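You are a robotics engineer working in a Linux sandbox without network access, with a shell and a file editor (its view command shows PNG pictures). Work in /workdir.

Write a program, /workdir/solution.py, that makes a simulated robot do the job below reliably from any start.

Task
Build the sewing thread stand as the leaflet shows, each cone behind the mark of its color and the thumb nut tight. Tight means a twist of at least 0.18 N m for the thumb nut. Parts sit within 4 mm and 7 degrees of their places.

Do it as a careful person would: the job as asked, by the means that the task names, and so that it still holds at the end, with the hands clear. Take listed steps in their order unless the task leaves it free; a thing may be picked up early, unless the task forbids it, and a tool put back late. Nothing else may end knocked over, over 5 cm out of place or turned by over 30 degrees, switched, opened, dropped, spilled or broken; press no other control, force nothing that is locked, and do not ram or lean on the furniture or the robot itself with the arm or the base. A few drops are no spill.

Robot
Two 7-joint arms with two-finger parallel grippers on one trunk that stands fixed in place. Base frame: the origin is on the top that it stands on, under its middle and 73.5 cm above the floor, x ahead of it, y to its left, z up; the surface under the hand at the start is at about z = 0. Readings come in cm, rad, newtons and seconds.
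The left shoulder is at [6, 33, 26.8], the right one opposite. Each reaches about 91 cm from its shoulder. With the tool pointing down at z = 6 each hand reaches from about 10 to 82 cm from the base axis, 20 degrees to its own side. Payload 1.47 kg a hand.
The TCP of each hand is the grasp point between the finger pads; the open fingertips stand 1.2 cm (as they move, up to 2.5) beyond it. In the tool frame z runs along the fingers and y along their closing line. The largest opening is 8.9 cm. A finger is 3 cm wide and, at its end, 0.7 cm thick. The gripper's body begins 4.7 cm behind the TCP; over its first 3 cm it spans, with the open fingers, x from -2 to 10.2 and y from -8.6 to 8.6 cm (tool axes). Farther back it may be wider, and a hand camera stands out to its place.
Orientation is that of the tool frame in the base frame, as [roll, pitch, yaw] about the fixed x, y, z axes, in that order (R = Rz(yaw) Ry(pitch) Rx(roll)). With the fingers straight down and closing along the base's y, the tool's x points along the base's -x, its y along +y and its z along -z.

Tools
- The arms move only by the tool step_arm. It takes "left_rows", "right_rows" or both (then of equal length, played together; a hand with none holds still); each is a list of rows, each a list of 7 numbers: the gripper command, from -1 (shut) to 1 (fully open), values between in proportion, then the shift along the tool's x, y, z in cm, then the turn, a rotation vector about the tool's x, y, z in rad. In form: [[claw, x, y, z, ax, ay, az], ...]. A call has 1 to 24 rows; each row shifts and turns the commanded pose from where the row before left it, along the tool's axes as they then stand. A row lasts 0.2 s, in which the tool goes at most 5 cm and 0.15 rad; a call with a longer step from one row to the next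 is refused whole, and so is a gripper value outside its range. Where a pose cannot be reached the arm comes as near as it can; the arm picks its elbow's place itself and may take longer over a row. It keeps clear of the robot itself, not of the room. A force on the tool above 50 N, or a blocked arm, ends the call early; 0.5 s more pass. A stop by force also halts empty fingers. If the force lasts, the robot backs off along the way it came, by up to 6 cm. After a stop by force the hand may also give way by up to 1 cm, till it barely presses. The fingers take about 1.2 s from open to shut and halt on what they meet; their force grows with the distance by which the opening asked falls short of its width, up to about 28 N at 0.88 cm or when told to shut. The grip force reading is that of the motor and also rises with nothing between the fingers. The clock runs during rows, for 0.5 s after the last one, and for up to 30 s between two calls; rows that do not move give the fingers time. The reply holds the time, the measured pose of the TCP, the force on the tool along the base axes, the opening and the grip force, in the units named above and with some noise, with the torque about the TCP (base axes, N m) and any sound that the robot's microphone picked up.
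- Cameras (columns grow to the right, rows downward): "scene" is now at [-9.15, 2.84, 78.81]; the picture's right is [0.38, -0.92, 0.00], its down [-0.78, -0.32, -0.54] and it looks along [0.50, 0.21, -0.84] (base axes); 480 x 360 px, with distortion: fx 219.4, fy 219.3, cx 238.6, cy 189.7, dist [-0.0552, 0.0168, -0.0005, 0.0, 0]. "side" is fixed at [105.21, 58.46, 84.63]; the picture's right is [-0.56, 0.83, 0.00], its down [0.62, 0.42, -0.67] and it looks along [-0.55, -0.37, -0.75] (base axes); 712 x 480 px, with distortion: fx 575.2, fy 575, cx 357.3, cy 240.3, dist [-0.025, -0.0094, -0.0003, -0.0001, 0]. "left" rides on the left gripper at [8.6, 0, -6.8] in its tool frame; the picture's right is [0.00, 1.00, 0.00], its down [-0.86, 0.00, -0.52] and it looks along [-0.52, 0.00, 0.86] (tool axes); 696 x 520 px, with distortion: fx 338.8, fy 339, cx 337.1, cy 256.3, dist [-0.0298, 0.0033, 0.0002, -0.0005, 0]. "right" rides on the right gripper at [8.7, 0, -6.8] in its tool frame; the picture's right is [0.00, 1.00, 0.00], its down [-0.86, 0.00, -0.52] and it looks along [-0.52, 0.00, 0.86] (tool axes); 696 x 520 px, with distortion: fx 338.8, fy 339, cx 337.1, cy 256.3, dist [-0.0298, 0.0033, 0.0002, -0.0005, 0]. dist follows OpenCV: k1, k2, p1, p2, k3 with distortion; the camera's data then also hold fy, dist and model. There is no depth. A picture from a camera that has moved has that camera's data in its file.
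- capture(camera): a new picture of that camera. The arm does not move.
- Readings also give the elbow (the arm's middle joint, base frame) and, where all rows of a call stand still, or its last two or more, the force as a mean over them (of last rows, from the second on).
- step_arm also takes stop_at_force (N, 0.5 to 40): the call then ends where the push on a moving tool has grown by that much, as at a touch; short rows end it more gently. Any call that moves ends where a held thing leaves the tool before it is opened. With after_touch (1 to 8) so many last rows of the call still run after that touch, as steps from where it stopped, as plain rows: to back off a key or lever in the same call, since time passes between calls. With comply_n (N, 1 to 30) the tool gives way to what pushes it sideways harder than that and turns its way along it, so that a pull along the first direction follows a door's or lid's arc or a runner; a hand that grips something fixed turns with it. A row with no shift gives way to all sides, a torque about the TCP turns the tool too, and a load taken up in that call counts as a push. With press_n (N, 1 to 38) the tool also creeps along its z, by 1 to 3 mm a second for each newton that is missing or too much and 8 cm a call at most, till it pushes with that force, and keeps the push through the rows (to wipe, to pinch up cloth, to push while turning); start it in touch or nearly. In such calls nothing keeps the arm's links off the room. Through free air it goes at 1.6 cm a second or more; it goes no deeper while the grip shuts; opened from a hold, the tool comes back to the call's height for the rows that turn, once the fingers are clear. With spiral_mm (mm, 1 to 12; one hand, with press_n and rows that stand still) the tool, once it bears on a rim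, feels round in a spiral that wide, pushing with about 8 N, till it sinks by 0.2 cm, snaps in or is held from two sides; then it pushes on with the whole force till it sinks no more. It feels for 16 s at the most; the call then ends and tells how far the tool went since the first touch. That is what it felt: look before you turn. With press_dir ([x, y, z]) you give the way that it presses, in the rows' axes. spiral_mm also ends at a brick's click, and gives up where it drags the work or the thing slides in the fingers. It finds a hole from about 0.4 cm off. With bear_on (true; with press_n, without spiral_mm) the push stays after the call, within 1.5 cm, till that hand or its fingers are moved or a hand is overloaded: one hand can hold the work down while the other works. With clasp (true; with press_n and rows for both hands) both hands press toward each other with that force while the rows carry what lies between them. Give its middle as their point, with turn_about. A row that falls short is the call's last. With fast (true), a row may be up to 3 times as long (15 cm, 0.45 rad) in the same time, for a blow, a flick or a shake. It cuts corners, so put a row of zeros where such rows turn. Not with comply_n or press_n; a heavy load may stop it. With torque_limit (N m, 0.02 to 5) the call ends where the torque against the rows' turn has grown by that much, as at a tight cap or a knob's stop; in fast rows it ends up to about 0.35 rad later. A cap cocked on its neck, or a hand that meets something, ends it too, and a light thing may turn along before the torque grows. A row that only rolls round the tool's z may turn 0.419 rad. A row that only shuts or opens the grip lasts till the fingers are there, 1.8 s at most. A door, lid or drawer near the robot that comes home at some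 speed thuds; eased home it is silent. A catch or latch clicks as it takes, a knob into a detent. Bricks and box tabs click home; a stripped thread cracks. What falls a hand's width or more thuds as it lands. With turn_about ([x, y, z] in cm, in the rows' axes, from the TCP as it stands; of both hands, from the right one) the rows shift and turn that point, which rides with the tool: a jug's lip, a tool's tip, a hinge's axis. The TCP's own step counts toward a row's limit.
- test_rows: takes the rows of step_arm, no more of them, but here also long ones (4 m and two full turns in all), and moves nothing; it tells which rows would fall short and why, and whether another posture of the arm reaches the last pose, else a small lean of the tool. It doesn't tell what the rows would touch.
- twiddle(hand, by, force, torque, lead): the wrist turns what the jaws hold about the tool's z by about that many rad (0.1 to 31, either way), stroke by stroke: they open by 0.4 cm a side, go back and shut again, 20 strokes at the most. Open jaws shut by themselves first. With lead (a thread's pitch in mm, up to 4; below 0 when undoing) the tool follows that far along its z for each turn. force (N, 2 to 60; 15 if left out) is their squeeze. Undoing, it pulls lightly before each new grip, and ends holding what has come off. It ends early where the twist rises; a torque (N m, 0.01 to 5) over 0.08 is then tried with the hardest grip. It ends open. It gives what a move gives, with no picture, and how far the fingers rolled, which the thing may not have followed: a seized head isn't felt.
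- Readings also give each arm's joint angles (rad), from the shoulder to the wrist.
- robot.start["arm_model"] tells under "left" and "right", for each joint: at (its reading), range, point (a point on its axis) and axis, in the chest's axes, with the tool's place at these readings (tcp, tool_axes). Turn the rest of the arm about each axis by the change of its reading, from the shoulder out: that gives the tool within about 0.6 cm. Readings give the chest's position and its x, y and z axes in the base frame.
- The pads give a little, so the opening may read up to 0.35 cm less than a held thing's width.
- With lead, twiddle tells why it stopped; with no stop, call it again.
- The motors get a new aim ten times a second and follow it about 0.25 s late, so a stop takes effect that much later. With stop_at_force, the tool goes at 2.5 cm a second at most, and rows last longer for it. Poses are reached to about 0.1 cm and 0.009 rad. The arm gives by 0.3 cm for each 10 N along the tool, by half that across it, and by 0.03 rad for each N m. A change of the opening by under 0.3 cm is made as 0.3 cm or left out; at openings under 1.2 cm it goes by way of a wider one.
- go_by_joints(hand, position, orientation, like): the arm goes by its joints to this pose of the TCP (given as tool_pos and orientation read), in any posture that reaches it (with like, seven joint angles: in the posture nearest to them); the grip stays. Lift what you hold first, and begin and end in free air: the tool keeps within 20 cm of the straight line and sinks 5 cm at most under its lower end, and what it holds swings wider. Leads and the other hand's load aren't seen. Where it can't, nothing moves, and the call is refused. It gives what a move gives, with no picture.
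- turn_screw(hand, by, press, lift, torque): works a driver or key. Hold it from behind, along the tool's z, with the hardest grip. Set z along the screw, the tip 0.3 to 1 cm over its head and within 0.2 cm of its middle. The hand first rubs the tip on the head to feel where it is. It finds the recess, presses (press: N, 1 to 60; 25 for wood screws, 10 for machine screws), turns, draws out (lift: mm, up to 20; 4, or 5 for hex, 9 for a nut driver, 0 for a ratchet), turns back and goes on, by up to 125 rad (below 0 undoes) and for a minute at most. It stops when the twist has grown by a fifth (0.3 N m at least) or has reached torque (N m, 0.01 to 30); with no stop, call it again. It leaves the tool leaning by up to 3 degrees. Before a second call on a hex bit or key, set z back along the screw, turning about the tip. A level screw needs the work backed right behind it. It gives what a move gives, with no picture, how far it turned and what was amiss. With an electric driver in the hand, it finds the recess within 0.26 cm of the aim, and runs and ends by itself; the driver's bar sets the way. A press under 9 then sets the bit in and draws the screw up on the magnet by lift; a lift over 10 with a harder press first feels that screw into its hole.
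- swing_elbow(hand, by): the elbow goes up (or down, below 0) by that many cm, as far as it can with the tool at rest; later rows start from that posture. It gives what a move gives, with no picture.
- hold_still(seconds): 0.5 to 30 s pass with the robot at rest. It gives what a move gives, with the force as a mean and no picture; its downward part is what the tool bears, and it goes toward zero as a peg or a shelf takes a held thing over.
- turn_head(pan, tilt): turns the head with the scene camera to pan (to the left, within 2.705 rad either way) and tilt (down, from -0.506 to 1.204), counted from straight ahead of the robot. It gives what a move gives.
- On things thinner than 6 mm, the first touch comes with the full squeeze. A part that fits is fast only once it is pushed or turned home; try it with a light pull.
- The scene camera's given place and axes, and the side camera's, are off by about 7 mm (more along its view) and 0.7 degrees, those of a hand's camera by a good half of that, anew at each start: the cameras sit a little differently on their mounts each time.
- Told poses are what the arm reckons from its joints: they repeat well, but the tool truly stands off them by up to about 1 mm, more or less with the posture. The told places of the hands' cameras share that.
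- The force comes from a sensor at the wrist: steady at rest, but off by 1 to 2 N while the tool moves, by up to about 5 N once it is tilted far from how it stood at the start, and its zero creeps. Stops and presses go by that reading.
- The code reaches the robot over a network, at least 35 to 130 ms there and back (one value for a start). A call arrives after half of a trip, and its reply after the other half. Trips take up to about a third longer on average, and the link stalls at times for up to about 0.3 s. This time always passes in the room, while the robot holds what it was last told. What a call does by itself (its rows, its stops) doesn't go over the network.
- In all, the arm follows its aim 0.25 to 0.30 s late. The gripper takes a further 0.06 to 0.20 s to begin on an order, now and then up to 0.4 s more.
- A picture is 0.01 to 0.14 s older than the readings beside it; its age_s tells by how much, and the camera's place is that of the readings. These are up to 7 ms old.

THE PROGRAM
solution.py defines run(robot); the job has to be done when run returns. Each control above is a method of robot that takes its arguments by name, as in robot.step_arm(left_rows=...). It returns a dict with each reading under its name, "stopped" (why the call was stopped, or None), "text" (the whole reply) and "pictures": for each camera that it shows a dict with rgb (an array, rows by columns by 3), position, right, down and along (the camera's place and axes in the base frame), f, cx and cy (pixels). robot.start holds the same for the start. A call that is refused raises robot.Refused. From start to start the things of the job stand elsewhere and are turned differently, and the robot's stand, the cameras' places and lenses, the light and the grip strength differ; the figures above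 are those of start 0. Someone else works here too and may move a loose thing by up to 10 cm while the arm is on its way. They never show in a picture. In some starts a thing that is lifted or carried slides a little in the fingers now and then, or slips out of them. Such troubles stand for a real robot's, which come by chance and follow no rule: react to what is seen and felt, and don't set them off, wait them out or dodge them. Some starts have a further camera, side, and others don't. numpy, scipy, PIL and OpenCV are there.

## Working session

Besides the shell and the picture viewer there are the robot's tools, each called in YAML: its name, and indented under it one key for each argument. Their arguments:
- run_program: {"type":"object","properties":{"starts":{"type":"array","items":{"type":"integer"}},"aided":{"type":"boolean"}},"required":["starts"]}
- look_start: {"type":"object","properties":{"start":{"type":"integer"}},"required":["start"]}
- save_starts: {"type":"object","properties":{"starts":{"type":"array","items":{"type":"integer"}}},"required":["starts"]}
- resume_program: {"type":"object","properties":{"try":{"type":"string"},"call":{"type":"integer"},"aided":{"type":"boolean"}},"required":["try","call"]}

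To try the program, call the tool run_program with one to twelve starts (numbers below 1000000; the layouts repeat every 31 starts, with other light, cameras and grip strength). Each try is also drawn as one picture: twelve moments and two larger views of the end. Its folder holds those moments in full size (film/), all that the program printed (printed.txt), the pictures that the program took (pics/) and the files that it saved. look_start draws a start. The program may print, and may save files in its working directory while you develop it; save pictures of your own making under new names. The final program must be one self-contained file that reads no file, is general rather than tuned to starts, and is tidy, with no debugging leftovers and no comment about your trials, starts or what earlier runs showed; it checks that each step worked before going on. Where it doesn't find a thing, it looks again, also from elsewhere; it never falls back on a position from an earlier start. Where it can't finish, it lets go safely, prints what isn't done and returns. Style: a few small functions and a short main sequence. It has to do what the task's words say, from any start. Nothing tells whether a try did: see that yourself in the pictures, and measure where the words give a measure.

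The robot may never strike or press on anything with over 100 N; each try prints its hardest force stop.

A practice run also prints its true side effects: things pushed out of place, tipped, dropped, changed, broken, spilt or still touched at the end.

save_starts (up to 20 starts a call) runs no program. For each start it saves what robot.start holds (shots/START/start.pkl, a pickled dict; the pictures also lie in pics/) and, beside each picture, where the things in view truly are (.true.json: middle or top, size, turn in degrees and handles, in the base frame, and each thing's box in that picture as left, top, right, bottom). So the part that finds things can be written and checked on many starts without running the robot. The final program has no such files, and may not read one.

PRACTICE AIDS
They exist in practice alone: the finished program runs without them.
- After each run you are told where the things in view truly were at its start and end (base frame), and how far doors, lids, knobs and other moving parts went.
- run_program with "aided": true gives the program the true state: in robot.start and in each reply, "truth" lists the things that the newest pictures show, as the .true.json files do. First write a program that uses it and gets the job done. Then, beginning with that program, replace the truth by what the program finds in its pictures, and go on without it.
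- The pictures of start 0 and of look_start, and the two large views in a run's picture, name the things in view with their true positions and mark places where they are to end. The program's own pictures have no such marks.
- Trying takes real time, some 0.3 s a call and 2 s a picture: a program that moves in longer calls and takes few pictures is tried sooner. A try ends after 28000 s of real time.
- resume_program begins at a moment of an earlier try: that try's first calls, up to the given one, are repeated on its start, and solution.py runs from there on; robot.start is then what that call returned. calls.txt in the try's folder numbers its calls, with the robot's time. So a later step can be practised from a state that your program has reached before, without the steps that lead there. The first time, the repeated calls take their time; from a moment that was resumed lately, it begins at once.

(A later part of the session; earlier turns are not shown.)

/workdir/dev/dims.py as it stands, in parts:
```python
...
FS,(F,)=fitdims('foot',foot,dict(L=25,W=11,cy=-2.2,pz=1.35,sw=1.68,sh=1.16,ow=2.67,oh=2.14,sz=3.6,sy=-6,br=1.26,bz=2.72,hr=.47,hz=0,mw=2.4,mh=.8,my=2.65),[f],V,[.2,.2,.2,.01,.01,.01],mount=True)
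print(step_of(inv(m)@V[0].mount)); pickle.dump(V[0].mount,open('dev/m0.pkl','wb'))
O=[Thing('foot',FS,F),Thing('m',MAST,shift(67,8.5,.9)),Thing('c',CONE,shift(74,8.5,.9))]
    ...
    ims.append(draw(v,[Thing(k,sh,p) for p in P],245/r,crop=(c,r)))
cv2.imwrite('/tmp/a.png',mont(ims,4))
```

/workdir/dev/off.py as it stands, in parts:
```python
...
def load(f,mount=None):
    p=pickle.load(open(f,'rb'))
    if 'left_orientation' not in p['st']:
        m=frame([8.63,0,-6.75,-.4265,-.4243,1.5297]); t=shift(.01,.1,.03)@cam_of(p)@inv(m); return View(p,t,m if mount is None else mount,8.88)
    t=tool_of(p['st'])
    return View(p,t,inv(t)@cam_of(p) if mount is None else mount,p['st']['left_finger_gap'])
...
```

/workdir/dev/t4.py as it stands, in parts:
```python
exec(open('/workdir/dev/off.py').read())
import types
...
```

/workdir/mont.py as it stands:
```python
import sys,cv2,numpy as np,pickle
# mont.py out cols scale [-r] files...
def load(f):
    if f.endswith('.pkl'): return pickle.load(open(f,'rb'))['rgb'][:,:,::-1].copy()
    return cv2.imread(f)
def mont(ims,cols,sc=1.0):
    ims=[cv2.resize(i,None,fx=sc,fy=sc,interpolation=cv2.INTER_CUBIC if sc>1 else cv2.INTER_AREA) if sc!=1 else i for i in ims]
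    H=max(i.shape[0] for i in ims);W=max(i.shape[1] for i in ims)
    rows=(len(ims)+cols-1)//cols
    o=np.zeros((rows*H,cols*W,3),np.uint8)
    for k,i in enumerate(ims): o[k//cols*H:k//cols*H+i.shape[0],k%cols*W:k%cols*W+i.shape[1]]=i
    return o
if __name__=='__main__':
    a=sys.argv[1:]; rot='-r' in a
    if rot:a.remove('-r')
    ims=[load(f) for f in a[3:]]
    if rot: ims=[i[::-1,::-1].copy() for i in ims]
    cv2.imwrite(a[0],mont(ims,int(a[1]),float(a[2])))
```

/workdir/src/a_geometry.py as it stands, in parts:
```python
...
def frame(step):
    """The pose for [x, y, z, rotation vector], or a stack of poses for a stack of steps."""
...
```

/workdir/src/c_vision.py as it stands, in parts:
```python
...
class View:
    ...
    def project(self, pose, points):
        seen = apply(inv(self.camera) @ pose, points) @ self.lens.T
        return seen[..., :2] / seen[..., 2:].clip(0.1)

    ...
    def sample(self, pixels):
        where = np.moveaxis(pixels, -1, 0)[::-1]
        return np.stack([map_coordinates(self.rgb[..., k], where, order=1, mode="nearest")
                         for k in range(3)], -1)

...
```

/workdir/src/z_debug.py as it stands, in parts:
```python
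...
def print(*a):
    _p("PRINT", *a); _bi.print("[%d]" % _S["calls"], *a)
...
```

```bash
cd /workdir; python - <<'E'
exec(open('/workdir/dev/off.py').read())
m=pickle.load(open('dev/m0.pkl','rb')); L=frame(np.r_[51.03,-2.19,.52,np.array([8.77,-84.86,-145.69])/57])
ims=[]
for f in sorted(glob.glob('runs/003_start0/*.pkl'))[:1]+['runs/011_start0/v0.pkl']:
    try: v=load(f,m)
    except Exception as e: print(f,e); continue
    k=20; X,Y=np.meshgrid(np.arange(-23,23,1/k),np.arange(32,-2,-1/k))
    im=v.sample(v.project(L,np.c_[X.ravel(),Y.ravel(),0*X.ravel()])).reshape(X.shape+(3,)).astype(np.uint8)[:,:,::-1].copy()
    for x in range(-22,23,2): cv2.putText(im,str(x),((x+23)*k-8,670),0,.4,(0,0,255)); im[640:655,(x+23)*k]=(0,0,255)
    for y in range(0,32,2): cv2.putText(im,str(y),(0,(32-y)*k+4),0,.4,(0,0,255)); im[(32-y)*k-1,20:40]=(0,0,255)
    ims.append(im)
cv2.imwrite('/tmp/a.png',mont(ims,2))
E
```

```text
(no output)
```

View /tmp/a.png

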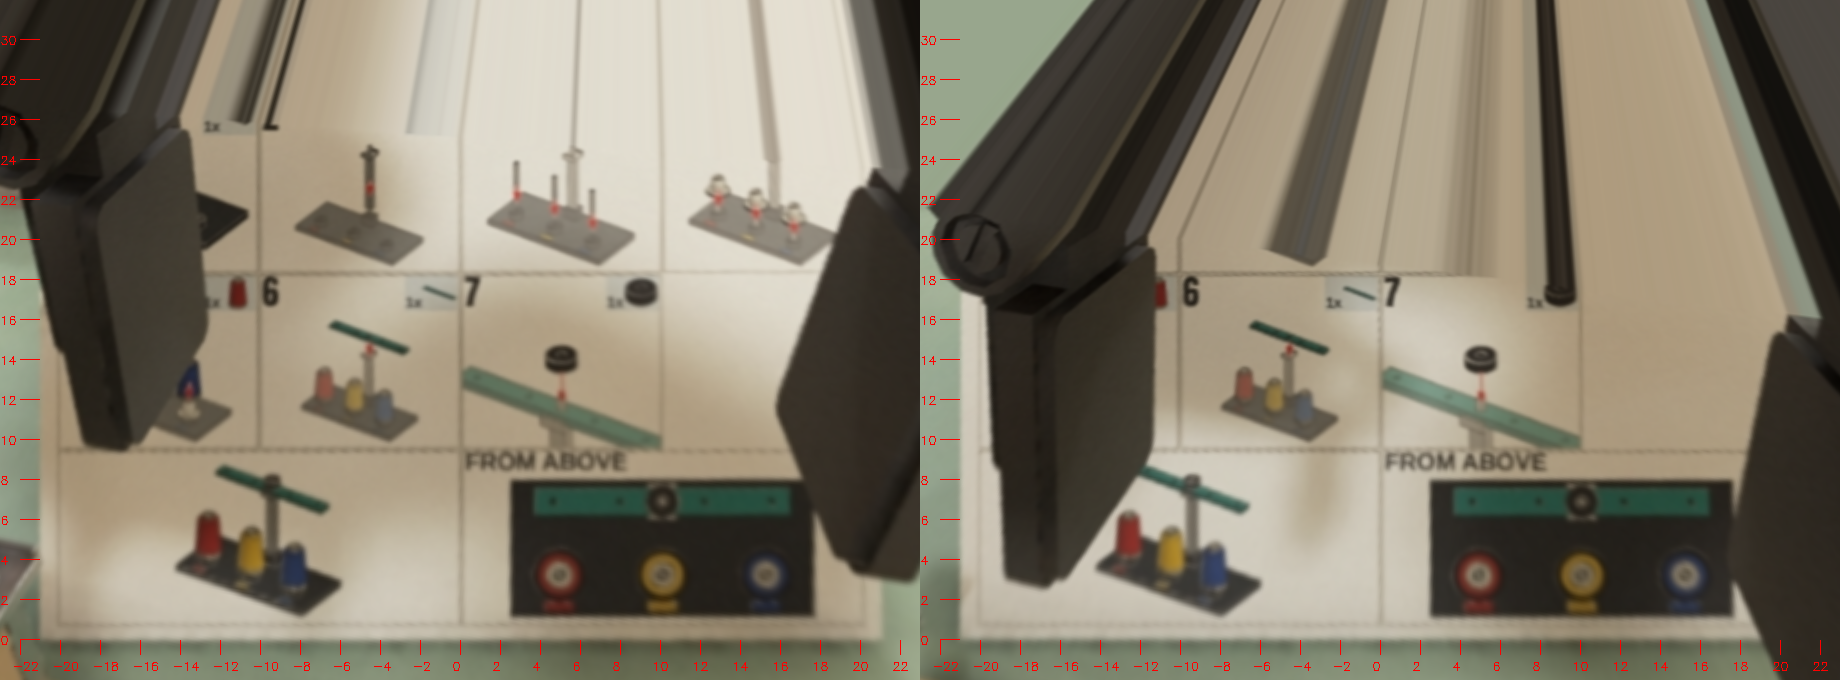

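```bash
cd /workdir && ls && cat build.sh && wc -l src/*.py && cat src/a_geometry.py src/b_kit.py
```

```text
build.sh
dev
lay.py
lay2.py
mont.py
pics
runs
shots
solution.py
src
start0
#!/bin/sh
cd /workdir
if [ "$1" = final ]; then cat src/[a-y]_*.py > solution.py; else cat src/[a-z]_*.py > solution.py; fi
python -c "import ast;ast.parse(open('solution.py').read())" && wc -l solution.py
  177 src/a_geometry.py
   90 src/b_kit.py
  147 src/c_vision.py
  117 src/d_search.py
  121 src/e_arm.py
  152 src/f_plan.py
  459 src/g_job.py
   77 src/z_debug.py
 1340 total
"""Builds the sewing thread stand.

The left arm does the work. Its hand camera finds every part by matching the
part's outline to the edges in the pictures. Lengths are in cm, poses are 4x4
matrices, and a part's own frame lies at the middle of its underside.
"""
from dataclasses import dataclass
from functools import lru_cache
from itertools import permutations, product

import cv2
import numpy as np
from numpy.linalg import inv, norm
from scipy.ndimage import map_coordinates
from scipy.optimize import least_squares
from scipy.spatial.transform import Rotation


class Setback(Exception):
    """A step did not work out and may be tried again."""


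# ------------------------------------------------------------------- poses

def frame(step):
    """The pose for [x, y, z, rotation vector], or a stack of poses for a stack of steps."""
    step = np.asarray(step, float)
    pose = np.zeros(step.shape[:-1] + (4, 4))
    pose[..., :3, :3] = Rotation.from_rotvec(step[..., 3:]).as_matrix()
    pose[..., :3, 3] = step[..., :3]
    pose[..., 3, 3] = 1
    return pose


def step_of(pose):
    return np.r_[pose[:3, 3], Rotation.from_matrix(pose[:3, :3]).as_rotvec()]


def shift(x=0.0, y=0.0, z=0.0):
    return frame([x, y, z, 0, 0, 0])


def turn(x=0.0, y=0.0, z=0.0):
    """A turn by a rotation vector given in degrees."""
    return frame(np.radians([0, 0, 0, x, y, z]))


def apply(pose, points):
    return points @ np.swapaxes(pose[..., :3, :3], -1, -2) + pose[..., None, :3, 3]


def tilt_between(a, b):
    """The angle in degrees between the z axes of two poses."""
    return np.degrees(np.arccos(np.clip(a[:3, 2] @ b[:3, 2], -1, 1)))


def hand_turn(heading, lean):
    """Fingers down, camera on the side `heading`, fingertips leaning to that side."""
    return turn(z=heading) @ turn(y=-lean) @ turn(x=180)


# ------------------------------------------------------------------ shapes

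@dataclass
class Solid:
    """An upright box or tapered rod. `drawn` names its visible edges: top, bottom, sides."""
    low: np.ndarray
    high: np.ndarray
    radii: tuple
    drawn: str

    def distance(self, points):
        """How far the points lie outside (below 0: inside)."""
        offset = points - (self.low + self.high) / 2
        beyond = np.abs(offset) - (self.high - self.low) / 2
        if self.radii:
            radius = np.interp(points[..., 2], [self.low[2], self.high[2]], self.radii)
            beyond = np.stack([norm(offset[..., :2], axis=-1) - radius, beyond[..., 2]], -1)
        return norm(beyond.clip(0), axis=-1) + beyond.max(-1).clip(None, 0)

    def hides(self, points, eye, margin):
        """Which points this solid, grown by `margin`, hides from an eye in its housing."""
        ray = eye - points + 1e-9
        ray *= 1 - 3.5 / norm(ray, axis=1, keepdims=True)
        ends = (np.array([[self.low - margin], [self.high + margin]]) - points) / ray
        enter, leave = ends.min(0).max(1).clip(0), ends.max(0).min(1).clip(None, 1)
        if not self.radii:
            return enter < leave
        along = np.linspace(enter, leave, 9)[..., None]
        return (enter < leave) & (self.distance(points + along * ray).min(0) < margin)

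    def outline(self, height, spacing, most=16):
        """Points round the solid at a share of its height, and the directions there."""
        centre, half = (self.low + self.high) / 2, (self.high - self.low) / 2
        centre[2] = np.interp(height, [0, 1], [self.low[2], self.high[2]])
        if self.radii:
            radius = np.interp(height, [0, 1], self.radii)
            angles = 2 * np.pi * spread(np.clip(6.3 * radius / spacing, 12, 2 * most))
            x, y = np.cos(angles), np.sin(angles)
            return centre + radius * np.c_[x, y, 0 * x], np.c_[-y, x, 0 * x]
        points, ways = [], []
        for way, side in product(np.eye(3)[:2], (-1, 1)):
            shares = 2 * spread(np.clip(2 * half @ way / spacing, 2, most)) - 1
            points += [centre + half * (t * way + side * way[[1, 0, 2]]) for t in shares]
            ways += [way] * len(shares)
        return np.array(points), np.array(ways)

    def edges(self, spacing):
        """Rows of point, direction, radius, taper and side; side is 0 but on a rod's flanks."""
        rows = []
        for height, letter in enumerate("bt"):
            if letter in self.drawn:
                rows += [[*p, *way, 0, 0, 0] for p, way in zip(*self.outline(height, spacing))]
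        length = self.high[2] - self.low[2]
        for share in spread(np.clip(length / spacing, 2, 12)) if "s" in self.drawn else []:
            z = self.low[2] + share * length
            if self.radii:
                x, y = (self.low + self.high)[:2] / 2
                radius, taper = np.interp(share, [0, 1], self.radii), np.diff(self.radii)[0] / length
                rows += [[x, y, z, 0, 0, 1, radius, taper, side] for side in (-1, 1)]
            else:
                corners = product(*zip(self.low[:2], self.high[:2]))
                rows += [[x, y, z, 0, 0, 1, 0, 0, 0] for x, y in corners]
        return rows


def spread(count):
    return (np.arange(int(count)) + 0.5) / int(count)


def box(length, width, z0, z1, drawn="", x=0.0, y=0.0):
    return Solid(np.array([x - length / 2, y - width / 2, z0]),
                 np.array([x + length / 2, y + width / 2, z1]), (), drawn)


def rod(r0, r1, z0, z1, drawn="", x=0.0, y=0.0):
    r = max(r0, r1)
    return Solid(np.array([x - r, y - r, z0]), np.array([x + r, y + r, z1]), (r0, r1), drawn)


def hole(radius, z, x=0.0, y=0.0):
    return rod(radius, radius, z, z, "t", x, y)


class Shape:
    """Solids that make up one thing; those with no height are lines on its faces."""

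    def __init__(self, *solids, spacing=0.35):
        self.solids = [s for s in solids if s.high[2] > s.low[2]]
        self.rows = np.array([row for s in solids for row in s.edges(spacing)])
        self.bounds = Solid(np.min([s.low for s in solids], 0), np.max([s.high for s in solids], 0), (), "")
        self.height = self.bounds.high[2]
        self.skin = np.vstack([s.outline(height, 0.9)[0] for s in self.solids for height in
                               np.linspace(0, 1, 2 + int(s.high[2] - s.low[2]))])

    def distance(self, points):
        return np.min([s.distance(points) for s in self.solids], 0)

    def hides(self, points, eye, margin):
        hidden = self.bounds.hides(points, eye, margin + 0.2)
        if hidden.any():
            hidden[hidden] = np.any([s.hides(points[hidden], eye, margin) for s in self.solids], 0)
        return hidden

    def edges(self, eye, which=slice(None)):
        """Edge points and directions as seen from `eye` (one place or a stack of them)."""
        rows = self.rows[which]
        radius, taper, side = rows[:, 6:].T
        sight = eye[..., None, :] - rows[:, :3]
        level = np.hypot(sight[..., 0], sight[..., 1]) + 1e-9
        cos = ((radius + taper * sight[..., 2]) / level).clip(-1, 1)
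        sin = side * np.sqrt(1 - cos ** 2)
        x, y = sight[..., 0] / level, sight[..., 1] / level
        outward = np.stack([x * cos - y * sin, y * cos + x * sin, 0 * x], -1)
        return rows[:, :3] + radius[:, None] * outward, rows[:, 3:6] + taper[:, None] * outward


# ----------------------------------------------------------------- the kit

BOARD_TOP = 0.9
BOSSES = (-8.5, 0.0, 8.5)
SOCKET_Y, MARK_Y = -6.0, 2.65
PLATE_TOP, BOSS_TOP, SOCKET_TOP = 1.4, 2.8, 3.6
SADDLE_FLOOR, STUD_TOP = 13.5, 15.5

FOOT = Shape(
    box(25.0, 11.2, 0, 1.2, "t", y=-2.13), box(24.4, 10.6, 1.2, PLATE_TOP, y=-2.13),
    box(2.66, 2.15, PLATE_TOP, 3.57, "t", y=SOCKET_Y), box(1.67, 1.19, 3.57, 3.57, "t", y=SOCKET_Y),
    *[rod(1.22, 1.22, PLATE_TOP, 2.67, "t", x) for x in BOSSES],
    *[hole(0.45, 2.67, x) for x in BOSSES],
    *[box(2.43, 0.83, PLATE_TOP, PLATE_TOP, "t", x, MARK_Y) for x in BOSSES])
MAST = Shape(
    box(1.58, 1.0, 0, 13.0, "bs"),
    box(2.4, 2.86, 13.0, SADDLE_FLOOR, "b"),
    box(2.4, 2.34, SADDLE_FLOOR, SADDLE_FLOOR, "t"),
    *[box(2.4, 0.26, SADDLE_FLOOR, 13.9, "t", y=y) for y in (-1.3, 1.3)],
    rod(0.39, 0.39, SADDLE_FLOOR, 15.42, "ts"))
SPINDLE = Shape(rod(0.4, 0.4, 0, 7.92, "bts"))
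HOLDER = Shape(
    rod(2.21, 2.21, 0, 0.35, "t"), rod(1.23, 1.23, 0.35, 1.8, "s"),
    rod(1.23, 0.96, 1.8, 3.2, "ts"), hole(0.47, 3.2))
CONE = Shape(
    rod(2.14, 2.14, 0, 0.5, "b"), rod(2.16, 1.69, 0.5, 6.3, "s"), rod(1.69, 1.2, 6.3, 6.7),
    rod(1.17, 1.17, 6.7, 7.15, "t"), hole(0.87, 7.15))
GUIDE = Shape(
    box(21.0, 2.2, 0, 0.8, "t"), hole(0.45, 0.8),
    *[hole(0.27, 0.8, x) for x in (-9.0, -3.5, 3.5, 9.0)])
NUT = Shape(rod(1.0, 1.0, 0, 0.4), rod(1.39, 1.39, 0.4, 1.6, "ts"), hole(0.45, 1.6), spacing=0.25)
BOARD = Shape(
    box(76.0, 23.5, 0, BOARD_TOP, "t"),
    box(2.7, 2.2, BOARD_TOP, 3.1, "t", 17.0, -7.5),
    *[rod(1.14, 1.14, BOARD_TOP, 1.85, "t", x, 3.0) for x in (-16.0, -20.5, -25.0)],
    *[box(1.0, 3.6, BOARD_TOP, 2.1, "", x, 7.5) for x in (18.5, 30.5)])
LEAFLET = Shape(box(42.0, 30.0, -8.0, 0, "t", y=15.0))
LEAFLET_SLOPE = 60.4
TABLE = Shape(box(200.0, 200.0, -5.0, 0, "t"))
PILLAR = Shape(rod(6.4, 6.4, 0, 2.0, "t"), rod(5.2, 5.2, 2.0, 16.0), rod(6.5, 6.5, 16.0, 33.0))


@dataclass(eq=False)
class Kind:
    """How a kind of part is handled."""
    shape: Shape
    width: float        # between the fingers
    tips: tuple         # heights of the fingertips over its underside, the best first
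    leans: tuple        # leans of the hand, the best first
    depth: float        # how far it sinks into or over what takes it
    round: bool = True
    along: float = 0.0  # how far from its middle it is gripped


KINDS = {
    "mast": Kind(MAST, 2.9, (11.9,), (0, 15, 30, -15), 2.2, round=False),
    "spindle": Kind(SPINDLE, 0.8, (5.0,), (15, 25, 5, 35, 45, -15), 1.4),
    "holder": Kind(HOLDER, 2.45, (0.7, 1.1), (25, 35, 15, 45, 55, 0, -15), 6.6),
    "cone": Kind(CONE, 3.8, (3.2, 4.2), (20, 30, 10, 0, 40, -15, 50), 6.1),
    "guide": Kind(GUIDE, 2.2, (-0.3, 0.25), (10, 0, 20, -10), 2.0, round=False, along=3.2),
    "nut": Kind(NUT, 2.75, (0.4,), (0, 10, -10, 20, -20, 30, 45), 0.5)}


@lru_cache
def hand_shape(gap):
    """The gripper with its camera, in the tool frame."""
    half, tip = gap / 2, fingertip(gap)
    fingers = [solid for side in (-1, 1) for solid in (
        box(3.0, 0.75, tip - 1.9, tip, y=side * (half + 0.375)),
        box(3.0, 1.4, tip - 4.4, tip - 1.9, y=side * (half + 0.7)),
        box(2.6, 2.8, -4.7, tip - 4.4, y=side * (half + 1.4)))]
    knuckles = box(1.8, min(17.2, 10.6 + gap), -9.0, -2.8 - 0.25 * gap)
    return Shape(*fingers, knuckles, box(5.8, 10.0, -8.0, -4.7), box(7.5, 10.0, -15.0, -8.0),
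                 box(2.6, 3.4, -11.6, -8.0, x=-4.5), box(5.0, 1.2, -12.5, -8.0, x=6.0),
                 box(3.4, 2.8, -9.8, -6.2, x=9.5))


def fingertip(gap):
    """How far the fingertips stand beyond the TCP."""
    return np.sqrt(5.47 ** 2 - (gap / 2 - 0.95) ** 2) - 3.0


@dataclass(eq=False)
class Thing:
    name: str
    shape: Shape
    pose: np.ndarray
    colour: str = ""
```

```bash
cd /workdir && cat src/c_vision.py src/d_search.py
```

```text
# ------------------------------------------------------------------ vision

DIRECTIONS = 8
RANDOM = np.random.default_rng(0)


class View:
    """A picture from a hand camera, with its edges and the hand as it stood."""

    def __init__(self, picture, tool, mount, gap):
        self.lens = np.array([[picture["f"], 0, picture["cx"]],
                              [0, picture["fy"], picture["cy"]], [0, 0, 1]])
        rgb = cv2.undistort(picture["rgb"].astype(np.float32), self.lens, np.array(picture["dist"]))
        self.rgb = cv2.GaussianBlur(rgb, (0, 0), 0.7)
        self.tool, self.mount = tool, mount
        self.hand = Thing("hand", hand_shape(round(gap, 1)), tool)
        self.find_edges()

    def find_edges(self):
        """For each direction, the distance of every pixel from an edge that runs that way."""
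        dx, dy = (cv2.Sobel(self.rgb, cv2.CV_32F, *order) / 8 for order in ((1, 0), (0, 1)))
        self.faint = max(1.5, 2.5 * np.median(np.hypot(dx, dy).max(-1)))
        edge = cv2.Canny((16 * dx).astype(np.int16), (16 * dy).astype(np.int16),
                         16 * self.faint, 32 * self.faint, L2gradient=True) > 0
        across = np.arctan2(2 * (dx * dy).sum(-1), (dx * dx - dy * dy).sum(-1))
        self.edge_distance = np.array([
            cv2.distanceTransform(
                (~edge | (np.cos(across - 2 * np.pi * k / DIRECTIONS) < 0.75)).astype(np.uint8),
                cv2.DIST_L2, 3) for k in range(DIRECTIONS)])
        self.edge_distance[:, [0, -1]] = self.edge_distance[:, :, [0, -1]] = 99

    @property
    def camera(self):
        return self.tool @ self.mount

    def eye(self, pose):
        """Where the camera is in the frame of `pose`."""
        return ((self.camera[:3, 3] - pose[..., :3, 3])[..., None, :] @ pose[..., :3, :3])[..., 0, :]

    def project(self, pose, points):
        seen = apply(inv(self.camera) @ pose, points) @ self.lens.T
        return seen[..., :2] / seen[..., 2:].clip(0.1)

    def trace(self, shape, pose, which):
        """Pixels of a shape's edge points, and the unit normals there."""
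        points, ways = shape.edges(self.eye(pose), which)
        pixels = self.project(pose, points)
        along = self.project(pose, points + 0.01 * ways) - pixels + 1e-12
        return pixels, along[..., ::-1] * [1, -1] / norm(along, axis=-1, keepdims=True)

    def shows(self, pose, points, others):
        """Which points lie in the picture and behind neither the hand nor other things."""
        pixels = self.project(pose, points)
        free = ((pixels > 6) & (pixels < np.array(self.rgb.shape[1::-1]) - 6)).all(-1)
        for other in [self.hand, *others]:
            free &= ~other.shape.hides(apply(inv(other.pose) @ pose, points), self.eye(other.pose), 0.06)
        return free

    def visible_edges(self, shape, pose, others=()):
        points, _ = shape.edges(self.eye(pose))
        free = self.shows(pose, points, others) & ~shape.hides(points, self.eye(pose), -0.03)
        return np.flatnonzero(free & (apply(pose, points)[:, 2] > -0.3))

    def closeness(self, shape, poses, which, tolerance):
        """For each pose and edge point: 1 on a matching edge, 0 beyond `tolerance` pixels."""
        pixels, normals = self.trace(shape, poses, which)
        way = np.rint(np.arctan2(normals[..., 1], normals[..., 0]) * DIRECTIONS / np.pi)
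        column, row = np.moveaxis(np.rint(pixels).clip(0, np.array(self.rgb.shape[1::-1]) - 1), -1, 0)
        distance = self.edge_distance[way.astype(int) % DIRECTIONS, row.astype(int), column.astype(int)]
        return (1 - distance / tolerance).clip(0)

    def sample(self, pixels):
        where = np.moveaxis(pixels, -1, 0)[::-1]
        return np.stack([map_coordinates(self.rgb[..., k], where, order=1, mode="nearest")
                         for k in range(3)], -1)

    def snap(self, shape, pose, which, reach):
        """The edge that each edge point meets within `reach` pixels: place, normal, found or not."""
        pixels, normals = self.trace(shape, pose, which)
        steps = np.arange(-reach - 1.5, reach + 1.6, 0.25)
        line = self.sample(pixels[:, None] + steps[:, None] * normals[:, None])
        slope, steps = norm(line[:, 4:] - line[:, :-4], axis=-1) / np.sqrt(3), steps[2:-2]
        peak = (slope[:, 4:-4] >= slope[:, 2:-6]) & (slope[:, 4:-4] >= slope[:, 6:-2])
        merit = peak * np.sqrt(slope[:, 4:-4]) * np.exp(-0.7 * (steps[4:-4] / reach) ** 2)
        best = merit.argmax(1) + 4
        top = slope[np.arange(len(best)), best]
        weight = (slope - 0.7 * top[:, None]).clip(1e-9) * (np.abs(steps - steps[best, None]) < 1.1)
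        offset = weight @ steps / weight.sum(1)
        return pixels + offset[:, None] * normals, normals, peak.any(1) & (top > self.faint)


def misses(view, shape, poses, which, targets, normals):
    """By how many pixels the edge points miss the edges that they were snapped to."""
    points, _ = shape.edges(view.eye(poses), which)
    return ((view.project(poses, points) - targets) * normals).sum(-1)


def snap_all(shape, pose, views, others, reach):
    """For each view: its edge points that meet an edge, with those edges."""
    matches = []
    for view in views:
        which = view.visible_edges(shape, pose, others)
        targets, normals, found = view.snap(shape, pose, which, reach)
        matches.append((which[found], targets[found], normals[found]))
    return matches


def support(shape, pose, views, others=()):
    """The share of a shape's visible outline that the pictures show."""
    hits = [view.closeness(shape, pose, view.visible_edges(shape, pose, others), 1.5) > 0
            for view in views]
    return sum(map(np.sum, hits)) / max(sum(map(len, hits)), 0.25 * len(shape.rows))


def locate(shape, views, guess, slack, others=(), pivot=None):
    """The pose near `guess` that fits the pictures best.

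    `slack` is how far it is likely off, as a step in the frame `pivot`, or in its own.
    """
    pivot = guess if pivot is None else pivot
    slack = np.array(slack, float)

    def pose_at(steps):
        return pivot @ frame(steps * slack) @ inv(pivot) @ guess

    step = np.zeros(6)
    for scale, tolerance in ((1.0, 7), (0.5, 4.5), (0.25, 3), (0.12, 2.5)):
        steps = step + np.r_[np.zeros((1, 6)), scale * RANDOM.normal(size=(400, 6))]
        poses = pose_at(steps)
        near = np.hstack([view.closeness(shape, poses, thin(view.visible_edges(shape, poses[0], others)),
                                         tolerance) for view in views])
        step = steps[np.argmax(near.sum(1) / (near.shape[1] + 1) - 0.004 * (steps ** 2).sum(1))]
    for reach in (3.0, 2.0, 1.5, 1.5):
        matches = snap_all(shape, pose_at(step), views, others, reach)
        for _ in range(3):
            poses = pose_at(step + 0.01 * np.r_[np.zeros((1, 6)), np.eye(6)])
            off = np.hstack([misses(view, shape, poses, *match) for view, match in zip(views, matches)])
            slopes = (off[1:] - off[0]) / 0.01
            weighted = slopes * 0.5 / (1 + (3 * off[0] / reach) ** 2)
            step = step - np.linalg.solve(weighted @ slopes.T + np.eye(6), weighted @ off[0] + step)
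    return pose_at(step)


def thin(which, most=70):
    return which[(spread(most) * len(which)).astype(int)] if len(which) > most else which


# ---------------------------------------------------------- finding things

def sweep(shape, views, rests, pitch, known):
    """The likeliest poses among the known things, the best first; `rests` are the ways it may lie."""
    spots = np.array([(x, y, 0, 0, 0, 0) for x in np.arange(-2, 98, pitch) for y in np.arange(-14, 44, pitch)])
    spots = spots[~is_taken(spots[:, :3] + [0, 0, 1.5], known)]
    poses = (frame(spots)[:, None] @ np.array(rests)).reshape(-1, 4, 4)
    from_above = shape.edges(np.array([3.0, 3.0, 30.0]))[0]
    usual = np.flatnonzero(~shape.hides(from_above, np.array([3.0, 3.0, 30.0]), -0.03))
    for count, keep in ((17, 20000), (60, 4000)):
        scores = np.hstack([
            [view.closeness(shape, chunk, thin(usual, count), 1.5 + 6 * pitch).mean(1) for view in views]
            for chunk in np.array_split(poses, len(poses) // 2000 + 1)])
        poses = poses[np.argsort(-np.sort(scores, 0)[-3:].sum(0))[:keep]]
    best = []
    while len(poses) and len(best) < 30:
        best.append(poses[0])
        poses = poses[norm((poses - poses[0])[:, :3, 3], axis=1) > 2.0]
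    return best


def calibrate(views, poses):
    """The camera's true mount and the foot's pose, from the foot's pose as each view shows it."""
    def unpack(x):
        return views[0].mount @ frame(x[:6]), poses[0] @ frame(x[6:])

    def errors(x):
        mount, foot = unpack(x)
        as_seen = views[0].mount @ inv(mount)
        return np.hstack([0.5 * x[:3], 30 * x[3:6]] + [
            misses(view, FOOT, view.tool @ as_seen @ inv(view.tool) @ foot, *match)
            for view, match in zip(views, matches)])

    matches = [snap_all(FOOT, pose, [view], (), 1.5)[0] for view, pose in zip(views, poses)]
    rough = least_squares(errors, np.zeros(12)).x
    return unpack(least_squares(errors, rough, loss="cauchy", f_scale=0.4).x)


def standing(heights=(0, BOARD_TOP), yaws=(0,)):
    return [shift(z=z) @ turn(z=yaw) for z in heights for yaw in yaws]


def lying(radius, slope=90):
    return [shift(z=z + radius) @ turn(z=yaw) @ turn(y=slope)
            for z in (0, BOARD_TOP) for yaw in range(0, 360, 8)]


@dataclass
class Search:
    """How a kind of thing is looked for."""
    shape: Shape
    rests: list    # how it may stand
    fallen: list   # how it may lie
    pitch: float   # of the grid of places
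    slack: tuple   # how far a place on that grid may be off
    least: float   # support that a match needs


ASKEW = [shift(z=0.7) @ turn(z=yaw) @ turn(x=19) for yaw in range(0, 360, 45)]
SEARCHES = {
    "leaflet": Search(LEAFLET, [shift(z=0.5) @ turn(z=yaw) @ turn(x=LEAFLET_SLOPE) for yaw in range(132, 229, 4)],
                      [], 1.5, (1, 1, 0.5, 0.02, 0.04, 0.04), 0.55),
    "board": Search(BOARD, standing([0], range(0, 360, 3)), [], 2.0, (1.2, 1.2, 0.1, 0.002, 0.002, 0.03), 0.35),
    "foot": Search(FOOT, standing([BOARD_TOP], range(0, 360, 6)), [], 1.2, (0.7, 0.7, 0.5, 0.02, 0.02, 0.06), 0.55),
    "cone": Search(CONE, standing() + ASKEW, lying(2.1, 94), 0.7, (0.4, 0.4, 0.3, 0.1, 0.1, 0), 0.62),
    "guide": Search(GUIDE, standing([2.1], range(0, 180, 5)), standing(yaws=range(0, 180, 5)),
                    0.9, (0.6, 0.4, 0.4, 0.03, 0.02, 0.05), 0.55),
    "mast": Search(MAST, standing([BOARD_TOP], range(0, 180, 15)), [], 0.6, (0.3, 0.3, 0.2, 0.02, 0.02, 0.1), 0.45),
    "holder": Search(HOLDER, standing() + ASKEW, lying(2.0, 113), 0.6, (0.4, 0.4, 0.4, 0.15, 0.15, 0), 0.58),
    "nut": Search(NUT, standing(), lying(1.4), 0.5, (0.3, 0.3, 0.3, 0.06, 0.06, 0), 0.7),
    "spindle": Search(SPINDLE, standing([BOARD_TOP]), lying(0.4), 0.35, (0.2, 0.2, 0.1, 0.02, 0.02, 0), 0.42)}


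def middle(thing):
    return (thing.pose @ shift(z=thing.shape.height / 2))[:3, 3]


def is_taken(points, things):
    """Which points lie within one of the things."""
    inside = [other.shape.distance(apply(inv(other.pose), np.atleast_2d(points))) < 0.1 for other in things]
    return np.any(inside + [np.zeros(len(np.atleast_2d(points)), bool)], 0)


def find(name, count, views, known, guesses=()):
    """Up to `count` things of one name, apart from those already known."""
    search, found = SEARCHES[name], []
    for rests in filter(None, (search.rests, search.fallen)):
        rated = []
        for pose in [*guesses, *sweep(search.shape, views, rests, search.pitch, known + found)]:
            thing = Thing(name, search.shape, pose)
            if len(rated) < 2 * count + 3 + len(guesses) and not is_taken(middle(thing), known + found):
                thing.pose = locate(thing.shape, views, pose, search.slack, known + found)
                rated.append((support(thing.shape, thing.pose, views, known + found), thing))
        for quality, thing in sorted(rated, key=lambda pair: -pair[0]):
            if len(found) < count and quality > search.least and not is_taken(middle(thing), known + found):
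                found.append(thing)
        if len(found) == count:
            break
    return found


HUES = {"red": 3.0, "yellow": 48.0, "blue": 222.0}


def name_colours(samples):
    """A different colour name for each set of RGB samples."""
    def mismatch(rgb, colour):
        hue = cv2.cvtColor(np.median(rgb, 0).astype(np.float32)[None, None], cv2.COLOR_RGB2HSV)[0, 0, 0]
        return abs((hue - HUES[colour] + 180) % 360 - 180)

    return min(permutations(HUES, len(samples)), key=lambda names: sum(map(mismatch, samples, names)))


def colours_at(views, pose, points, others=()):
    return np.vstack([view.sample(view.project(pose, points)[view.shows(pose, points, others)]) for view in views])
```

```bash
cd /workdir && cat src/e_arm.py src/f_plan.py
```

```text
# ----------------------------------------------------------------- the arms

FULL_GAP = 8.9


class Arm:
    """One arm: its readings, its kinematics and its moves."""

    def __init__(self, robot, side):
        self.robot, self.side, self.state = robot, side, robot.start
        model = robot.start["arm_model"][side]
        chest = pose_from(robot.start["chest position"], robot.start["chest axes"])
        self.points = apply(chest, np.array(model["point"]))
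        self.axes = model["axis"] / norm(model["axis"], axis=1, keepdims=True) @ chest[:3, :3].T
        self.model_joints, self.model_tool = np.array(model["at"]), chest @ pose_from(model["tcp"], model["tool_axes"])
        self.limits = np.array(model["range"]) + [0.06, -0.06]
        camera = robot.start["pictures"][side]
        self.mount = inv(self.pose) @ pose_from(camera["position"], [camera[k] for k in ("right", "down", "along")])
        self.opening, self.held = FULL_GAP, None

    @property
    def pose(self):
        axes = Rotation.from_euler("xyz", self.state[self.side + "_orientation"]).as_matrix()
        return pose_from(self.state[self.side + "_tool_pos"], axes.T)

    @property
    def gap(self):
        return self.state[self.side + "_finger_gap"]

    @property
    def joints(self):
        return np.array(self.state[self.side + "_joint angles"])

    def forward(self, joints):
        """The tool's pose, and a point and the axis of each joint."""
        turns = Rotation.from_rotvec(self.axes * (joints - self.model_joints)[:, None]).as_matrix()
        moved, offset, points, axes = np.eye(3), np.zeros(3), [], []
        for point, axis, rotation in zip(self.points, self.axes, turns):
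            points.append(moved @ point + offset)
            axes.append(moved @ axis)
            offset, moved = offset + moved @ (point - rotation @ point), moved @ rotation
        return pose_from(offset, moved.T) @ self.model_tool, np.array(points), np.array(axes)

    def solve(self, pose):
        """Joint angles for a pose with the elbow up, or None."""
        wrist = pose[:3, 3] - 18 * pose[:3, 2] - self.points[0]
        reach = np.clip(norm(wrist[:2]), 20, 70)
        joints = np.array([np.arctan2(wrist[1], wrist[0]) * self.axes[0, 2],
                           (reach - 45) / 28, 0, 3.4 - reach / 32, 0, 1.2, 0])
        tool, _, axes = self.forward(joints)
        joints[6] = np.arctan2(*(pose[:3, 0] @ tool[:3, [1, 0]])) * np.sign(axes[6] @ tool[:3, 2])
        ease = np.array([1, 1, 0.15, 1, 1, 1, 1])
        for _ in range(25):
            tool, points, axes = self.forward(joints)
            error = np.r_[(pose - tool)[:3, 3] / 30, step_of(pose @ inv(tool))[3:]]
            if np.abs(error).max() < 5e-4:
                return joints
            slopes = np.r_[np.cross(axes, tool[:3, 3] - points).T / 30, axes.T] * ease
            change = ease * (slopes.T @ np.linalg.solve(slopes @ slopes.T + 1e-4 * np.eye(6), error))
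            joints = np.clip(joints + change / max(1, 2 * np.abs(change).max()), *self.limits.T)
        return None

    def links(self, joints):
        """Points along the arm from the elbow to the hand."""
        tool, points, _ = self.forward(joints)
        knots = [points[3], points[4], *apply(tool, np.array([[0, 0, -25], [0, 0, -17]]))]
        return np.vstack([np.linspace(a, b, n) for a, b, n in zip(knots, knots[1:], (10, 3, 3))])

    def record(self, reply):
        self.state = reply
        if self.held:
            self.held.pose = self.pose @ self.in_hand
        return reply["stopped"]

    def hold(self, thing, in_hand):
        self.held, self.in_hand = thing, in_hand
        thing.pose = self.pose @ in_hand

    def swing(self, pose, joints):
        """Go by the joints, through free air."""
        angles = Rotation.from_matrix(pose[:3, :3]).as_euler("xyz")
        try:
            stopped = self.record(self.robot.go_by_joints(
                hand=self.side, position=pose[:3, 3].tolist(), orientation=angles.tolist(), like=joints.tolist()))
        except self.robot.Refused as refusal:
            raise Setback(f"the {self.side} arm refused a move: {refusal}") from None
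        if stopped:
            raise Setback(f"the {self.side} arm was stopped: {stopped}")

    def slide(self, pose, pace=2.0, force=None):
        """Go in a straight line, `pace` cm a row; tells why it stopped early, if it did."""
        step = step_of(inv(self.pose) @ pose)
        count = int(max(norm(step[:3]) / pace, norm(step[3:]) / 0.08) + 0.999) or 1
        poses = frame(np.linspace(0, 1, count + 1)[:, None] * step)
        rows = [[self.claw(), *step_of(inv(a) @ b).tolist()] for a, b in zip(poses, poses[1:])]
        guard = {"stop_at_force": force} if force else {}
        for first in range(0, count, 24):
            stopped = self.record(self.robot.step_arm(**{self.side + "_rows": rows[first:first + 24]}, **guard))
            if stopped:
                return stopped
        return None

    def claw(self):
        return float(2 * self.opening / FULL_GAP - 1)

    def grip(self, opening):
        self.opening = opening
        self.record(self.robot.step_arm(**{self.side + "_rows": [[self.claw(), 0, 0, 0, 0, 0, 0]]}))

    def look(self):
        self.record(self.robot.hold_still(seconds=0.5))
        return View(self.robot.capture(camera=self.side)["pictures"][self.side], self.pose, self.mount, self.gap)


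def pose_from(position, axes):
    pose = np.eye(4)
    u, _, v = np.linalg.svd(np.transpose(axes))
    pose[:3, :3], pose[:3, 3] = u @ v, position
    return pose


# ----------------------------------------------------------------- planning

def crowding(points, margins, obstacles):
    """Near 0 in free space; infinite where a point is nearer to a thing than its margin."""
    total = 0.0
    for thing in obstacles:
        local = apply(inv(thing.pose), points)
        near = thing.shape.bounds.distance(local) < 4 * margins
        room = np.min(thing.shape.distance(local[near]) / margins[near], initial=4.0)
        if room < 1:
            return np.inf
        total += room ** -2 - 1 / 16
    return total


def hand_crowding(poses, gap, obstacles):
    skin = hand_shape(round(gap, 1)).skin
    margins = np.interp(skin[:, 2], [-8, -1.5], [0.8, 0.2])
    return crowding(np.vstack([apply(pose, skin) for pose in poses]), np.tile(margins, len(poses)), obstacles)


def strain(arm, pose, obstacles):
    """How awkward a pose is for the arm; infinite if it is out of reach or blocked."""
    joints = arm.solve(pose)
    if joints is None:
        return np.inf
    links = arm.links(joints)
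    to_limit = np.abs(arm.limits - joints[:, None]).min(1)
    awkward = np.exp(-4 * to_limit).sum() + np.exp(-6 * abs(joints[5])) + np.exp(4 * (0.45 - joints[3]))
    return awkward + abs(joints[2]) + 0.3 * crowding(links, np.full(len(links), 6.0), obstacles)


def between(a, b, spacing=2.5):
    step = step_of(inv(a) @ b)
    return list(a @ frame(np.linspace(0, 1, 2 + int(norm(step[:3]) / spacing))[:, None] * step))


def grasp(kind, lean, tips, heading):
    """The tool's pose in the part's frame: its axis runs through the lowest corner of the pads."""
    contact = np.array([-1.1 * np.clip(lean / 45, -1, 1), 0, fingertip(kind.width) - 0.4])
    angle = np.radians(abs(lean))
    height = tips + 0.4 * np.cos(angle) + (1.5 - abs(contact[0])) * np.sin(angle)
    return turn(z=heading) @ shift(-kind.along, 0, height) @ hand_turn(0, lean) @ shift(*-contact)


def backed_off(pose):
    return shift(z=3.5) @ pose @ shift(z=-6.5)


def hovering(pose, depth, side):
    """Above and beside a place, so that the camera sees it past the held part."""
    across = pose[:3, 1]
    ahead = np.cross([0, 0, 1], across)
    return shift(*(3.5 * side * across - 4.0 * ahead + [0, 0, depth + 2.0])) @ pose


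def headings(kind):
    return range(0, 360, 15) if kind.round else (0, 180)


def best_of(arm, options, gap, obstacles):
    """Of options (result, the tool's way), the one with most room and ease, and its cost."""
    costs = [hand_crowding([pose for leg in zip(way, way[1:]) for pose in between(*leg)], gap, obstacles)
             if np.isfinite(hand_crowding(way[-1:], gap, obstacles)) else np.inf for _, way in options]
    best = None, np.inf
    for k in np.argsort(costs):
        cost = costs[k]
        for pose in options[k][1][::-1]:
            cost += strain(arm, pose, obstacles) / len(options[k][1]) if cost < best[1] else 0
        if cost < best[1]:
            best = options[k][0], cost
    return best


def plan_take(arm, thing, lean, tips, obstacles):
    kind = KINDS[thing.name]
    grasps = [grasp(kind, lean, tips, heading) for heading in headings(kind)]
    tools = [thing.pose @ g for g in grasps]
    ways = [[backed_off(tool), tool, shift(z=3.0) @ tool, tool] for tool in tools]
    return best_of(arm, list(zip(grasps, ways)), kind.width + 2.0, obstacles)


def plan_put(arm, kind, held, place, obstacles):
    """The part's pose at its place, turned to suit the hand, and the side to hover on."""
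    options = []
    for heading, side in product(headings(kind), (1, -1)):
        tool = place @ turn(z=heading) @ inv(held)
        way = [hovering(tool, kind.depth, side), shift(z=kind.depth + 1.0) @ tool, tool, backed_off(tool), tool]
        options.append(((heading, side), way))
    return best_of(arm, options, kind.width + 1.4, obstacles)


def plan_carry(arm, thing, place, obstacles):
    """A grasp with which the arm can both take the thing and put it at `place`, or None."""
    kind, best = KINDS[thing.name], (None, np.inf)
    others = [other for other in obstacles if other is not thing]
    for rank, (tips, lean) in enumerate(product(kind.tips, kind.leans)):
        if best[1] < 0.25 * rank + 0.5:
            break
        tool, cost = plan_take(arm, thing, lean, tips, others)
        if cost < best[1]:
            cost += 0.25 * rank + plan_put(arm, kind, inv(tool), place, others)[1]
            best = min(best, (tool, cost), key=lambda option: option[1])
    return best[0]


def way_is_clear(arm, start, end, obstacles):
    """Whether hand, load and arm pass everything when the joints go from `start` to `end`."""
    skin = hand_shape(round(arm.gap, 1)).skin[::2]
    if arm.held:
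        skin = np.vstack([skin, apply(arm.in_hand, arm.held.shape.skin)])
    for joints in np.linspace(start, end, 4 + int(12 * np.abs(end - start).max()))[1:]:
        links = arm.links(joints)
        points = np.vstack([apply(arm.forward(joints)[0], skin), links])
        if np.isinf(crowding(points, np.r_[np.full(len(skin), 0.4), np.full(len(links), 5.5)], obstacles)):
            return False
    return True


def raised(arm, pose, height):
    """Poses over `pose` with hand and load above `height`, ever nearer to mid reach."""
    lowest = apply(pose, hand_shape(FULL_GAP).skin)[:, 2].min()
    if arm.held:
        lowest = min(lowest, apply(pose @ arm.in_hand, arm.held.shape.skin)[:, 2].min())
    outward = (pose[:3, 3] - arm.points[0])[:2]
    inward = outward / norm(outward) * np.sign(45 - norm(outward))
    return [shift(*pull * inward, max(0, height - lowest)) @ pose for pull in (0, 6, 12, 18)]


def plan_route(arm, goal, obstacles):
    """Stops (pose, joints) that lead up, over everything and down to `goal`."""
    def over(pose, joints, height):
        for high in raised(arm, pose, height):
            high_joints = arm.solve(high)
            if high_joints is not None and way_is_clear(arm, joints, high_joints, obstacles):
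                return high, high_joints
        return None

    last = goal, arm.solve(goal)
    for height in (21, 27, 33) if last[1] is not None else ():
        first, second = over(arm.pose, arm.joints, height), over(*last, height)
        if first and second and way_is_clear(arm, first[1], second[1], obstacles):
            return [first, second, last]
    raise Setback("no clear way for the arm")


def travel(arm, goal, obstacles):
    for pose, joints in plan_route(arm, goal, [thing for thing in obstacles if thing is not arm.held]):
        if norm(step_of(inv(arm.pose) @ pose) * [1, 1, 1, 20, 20, 20]) > 0.5:
            arm.swing(pose, joints)
```

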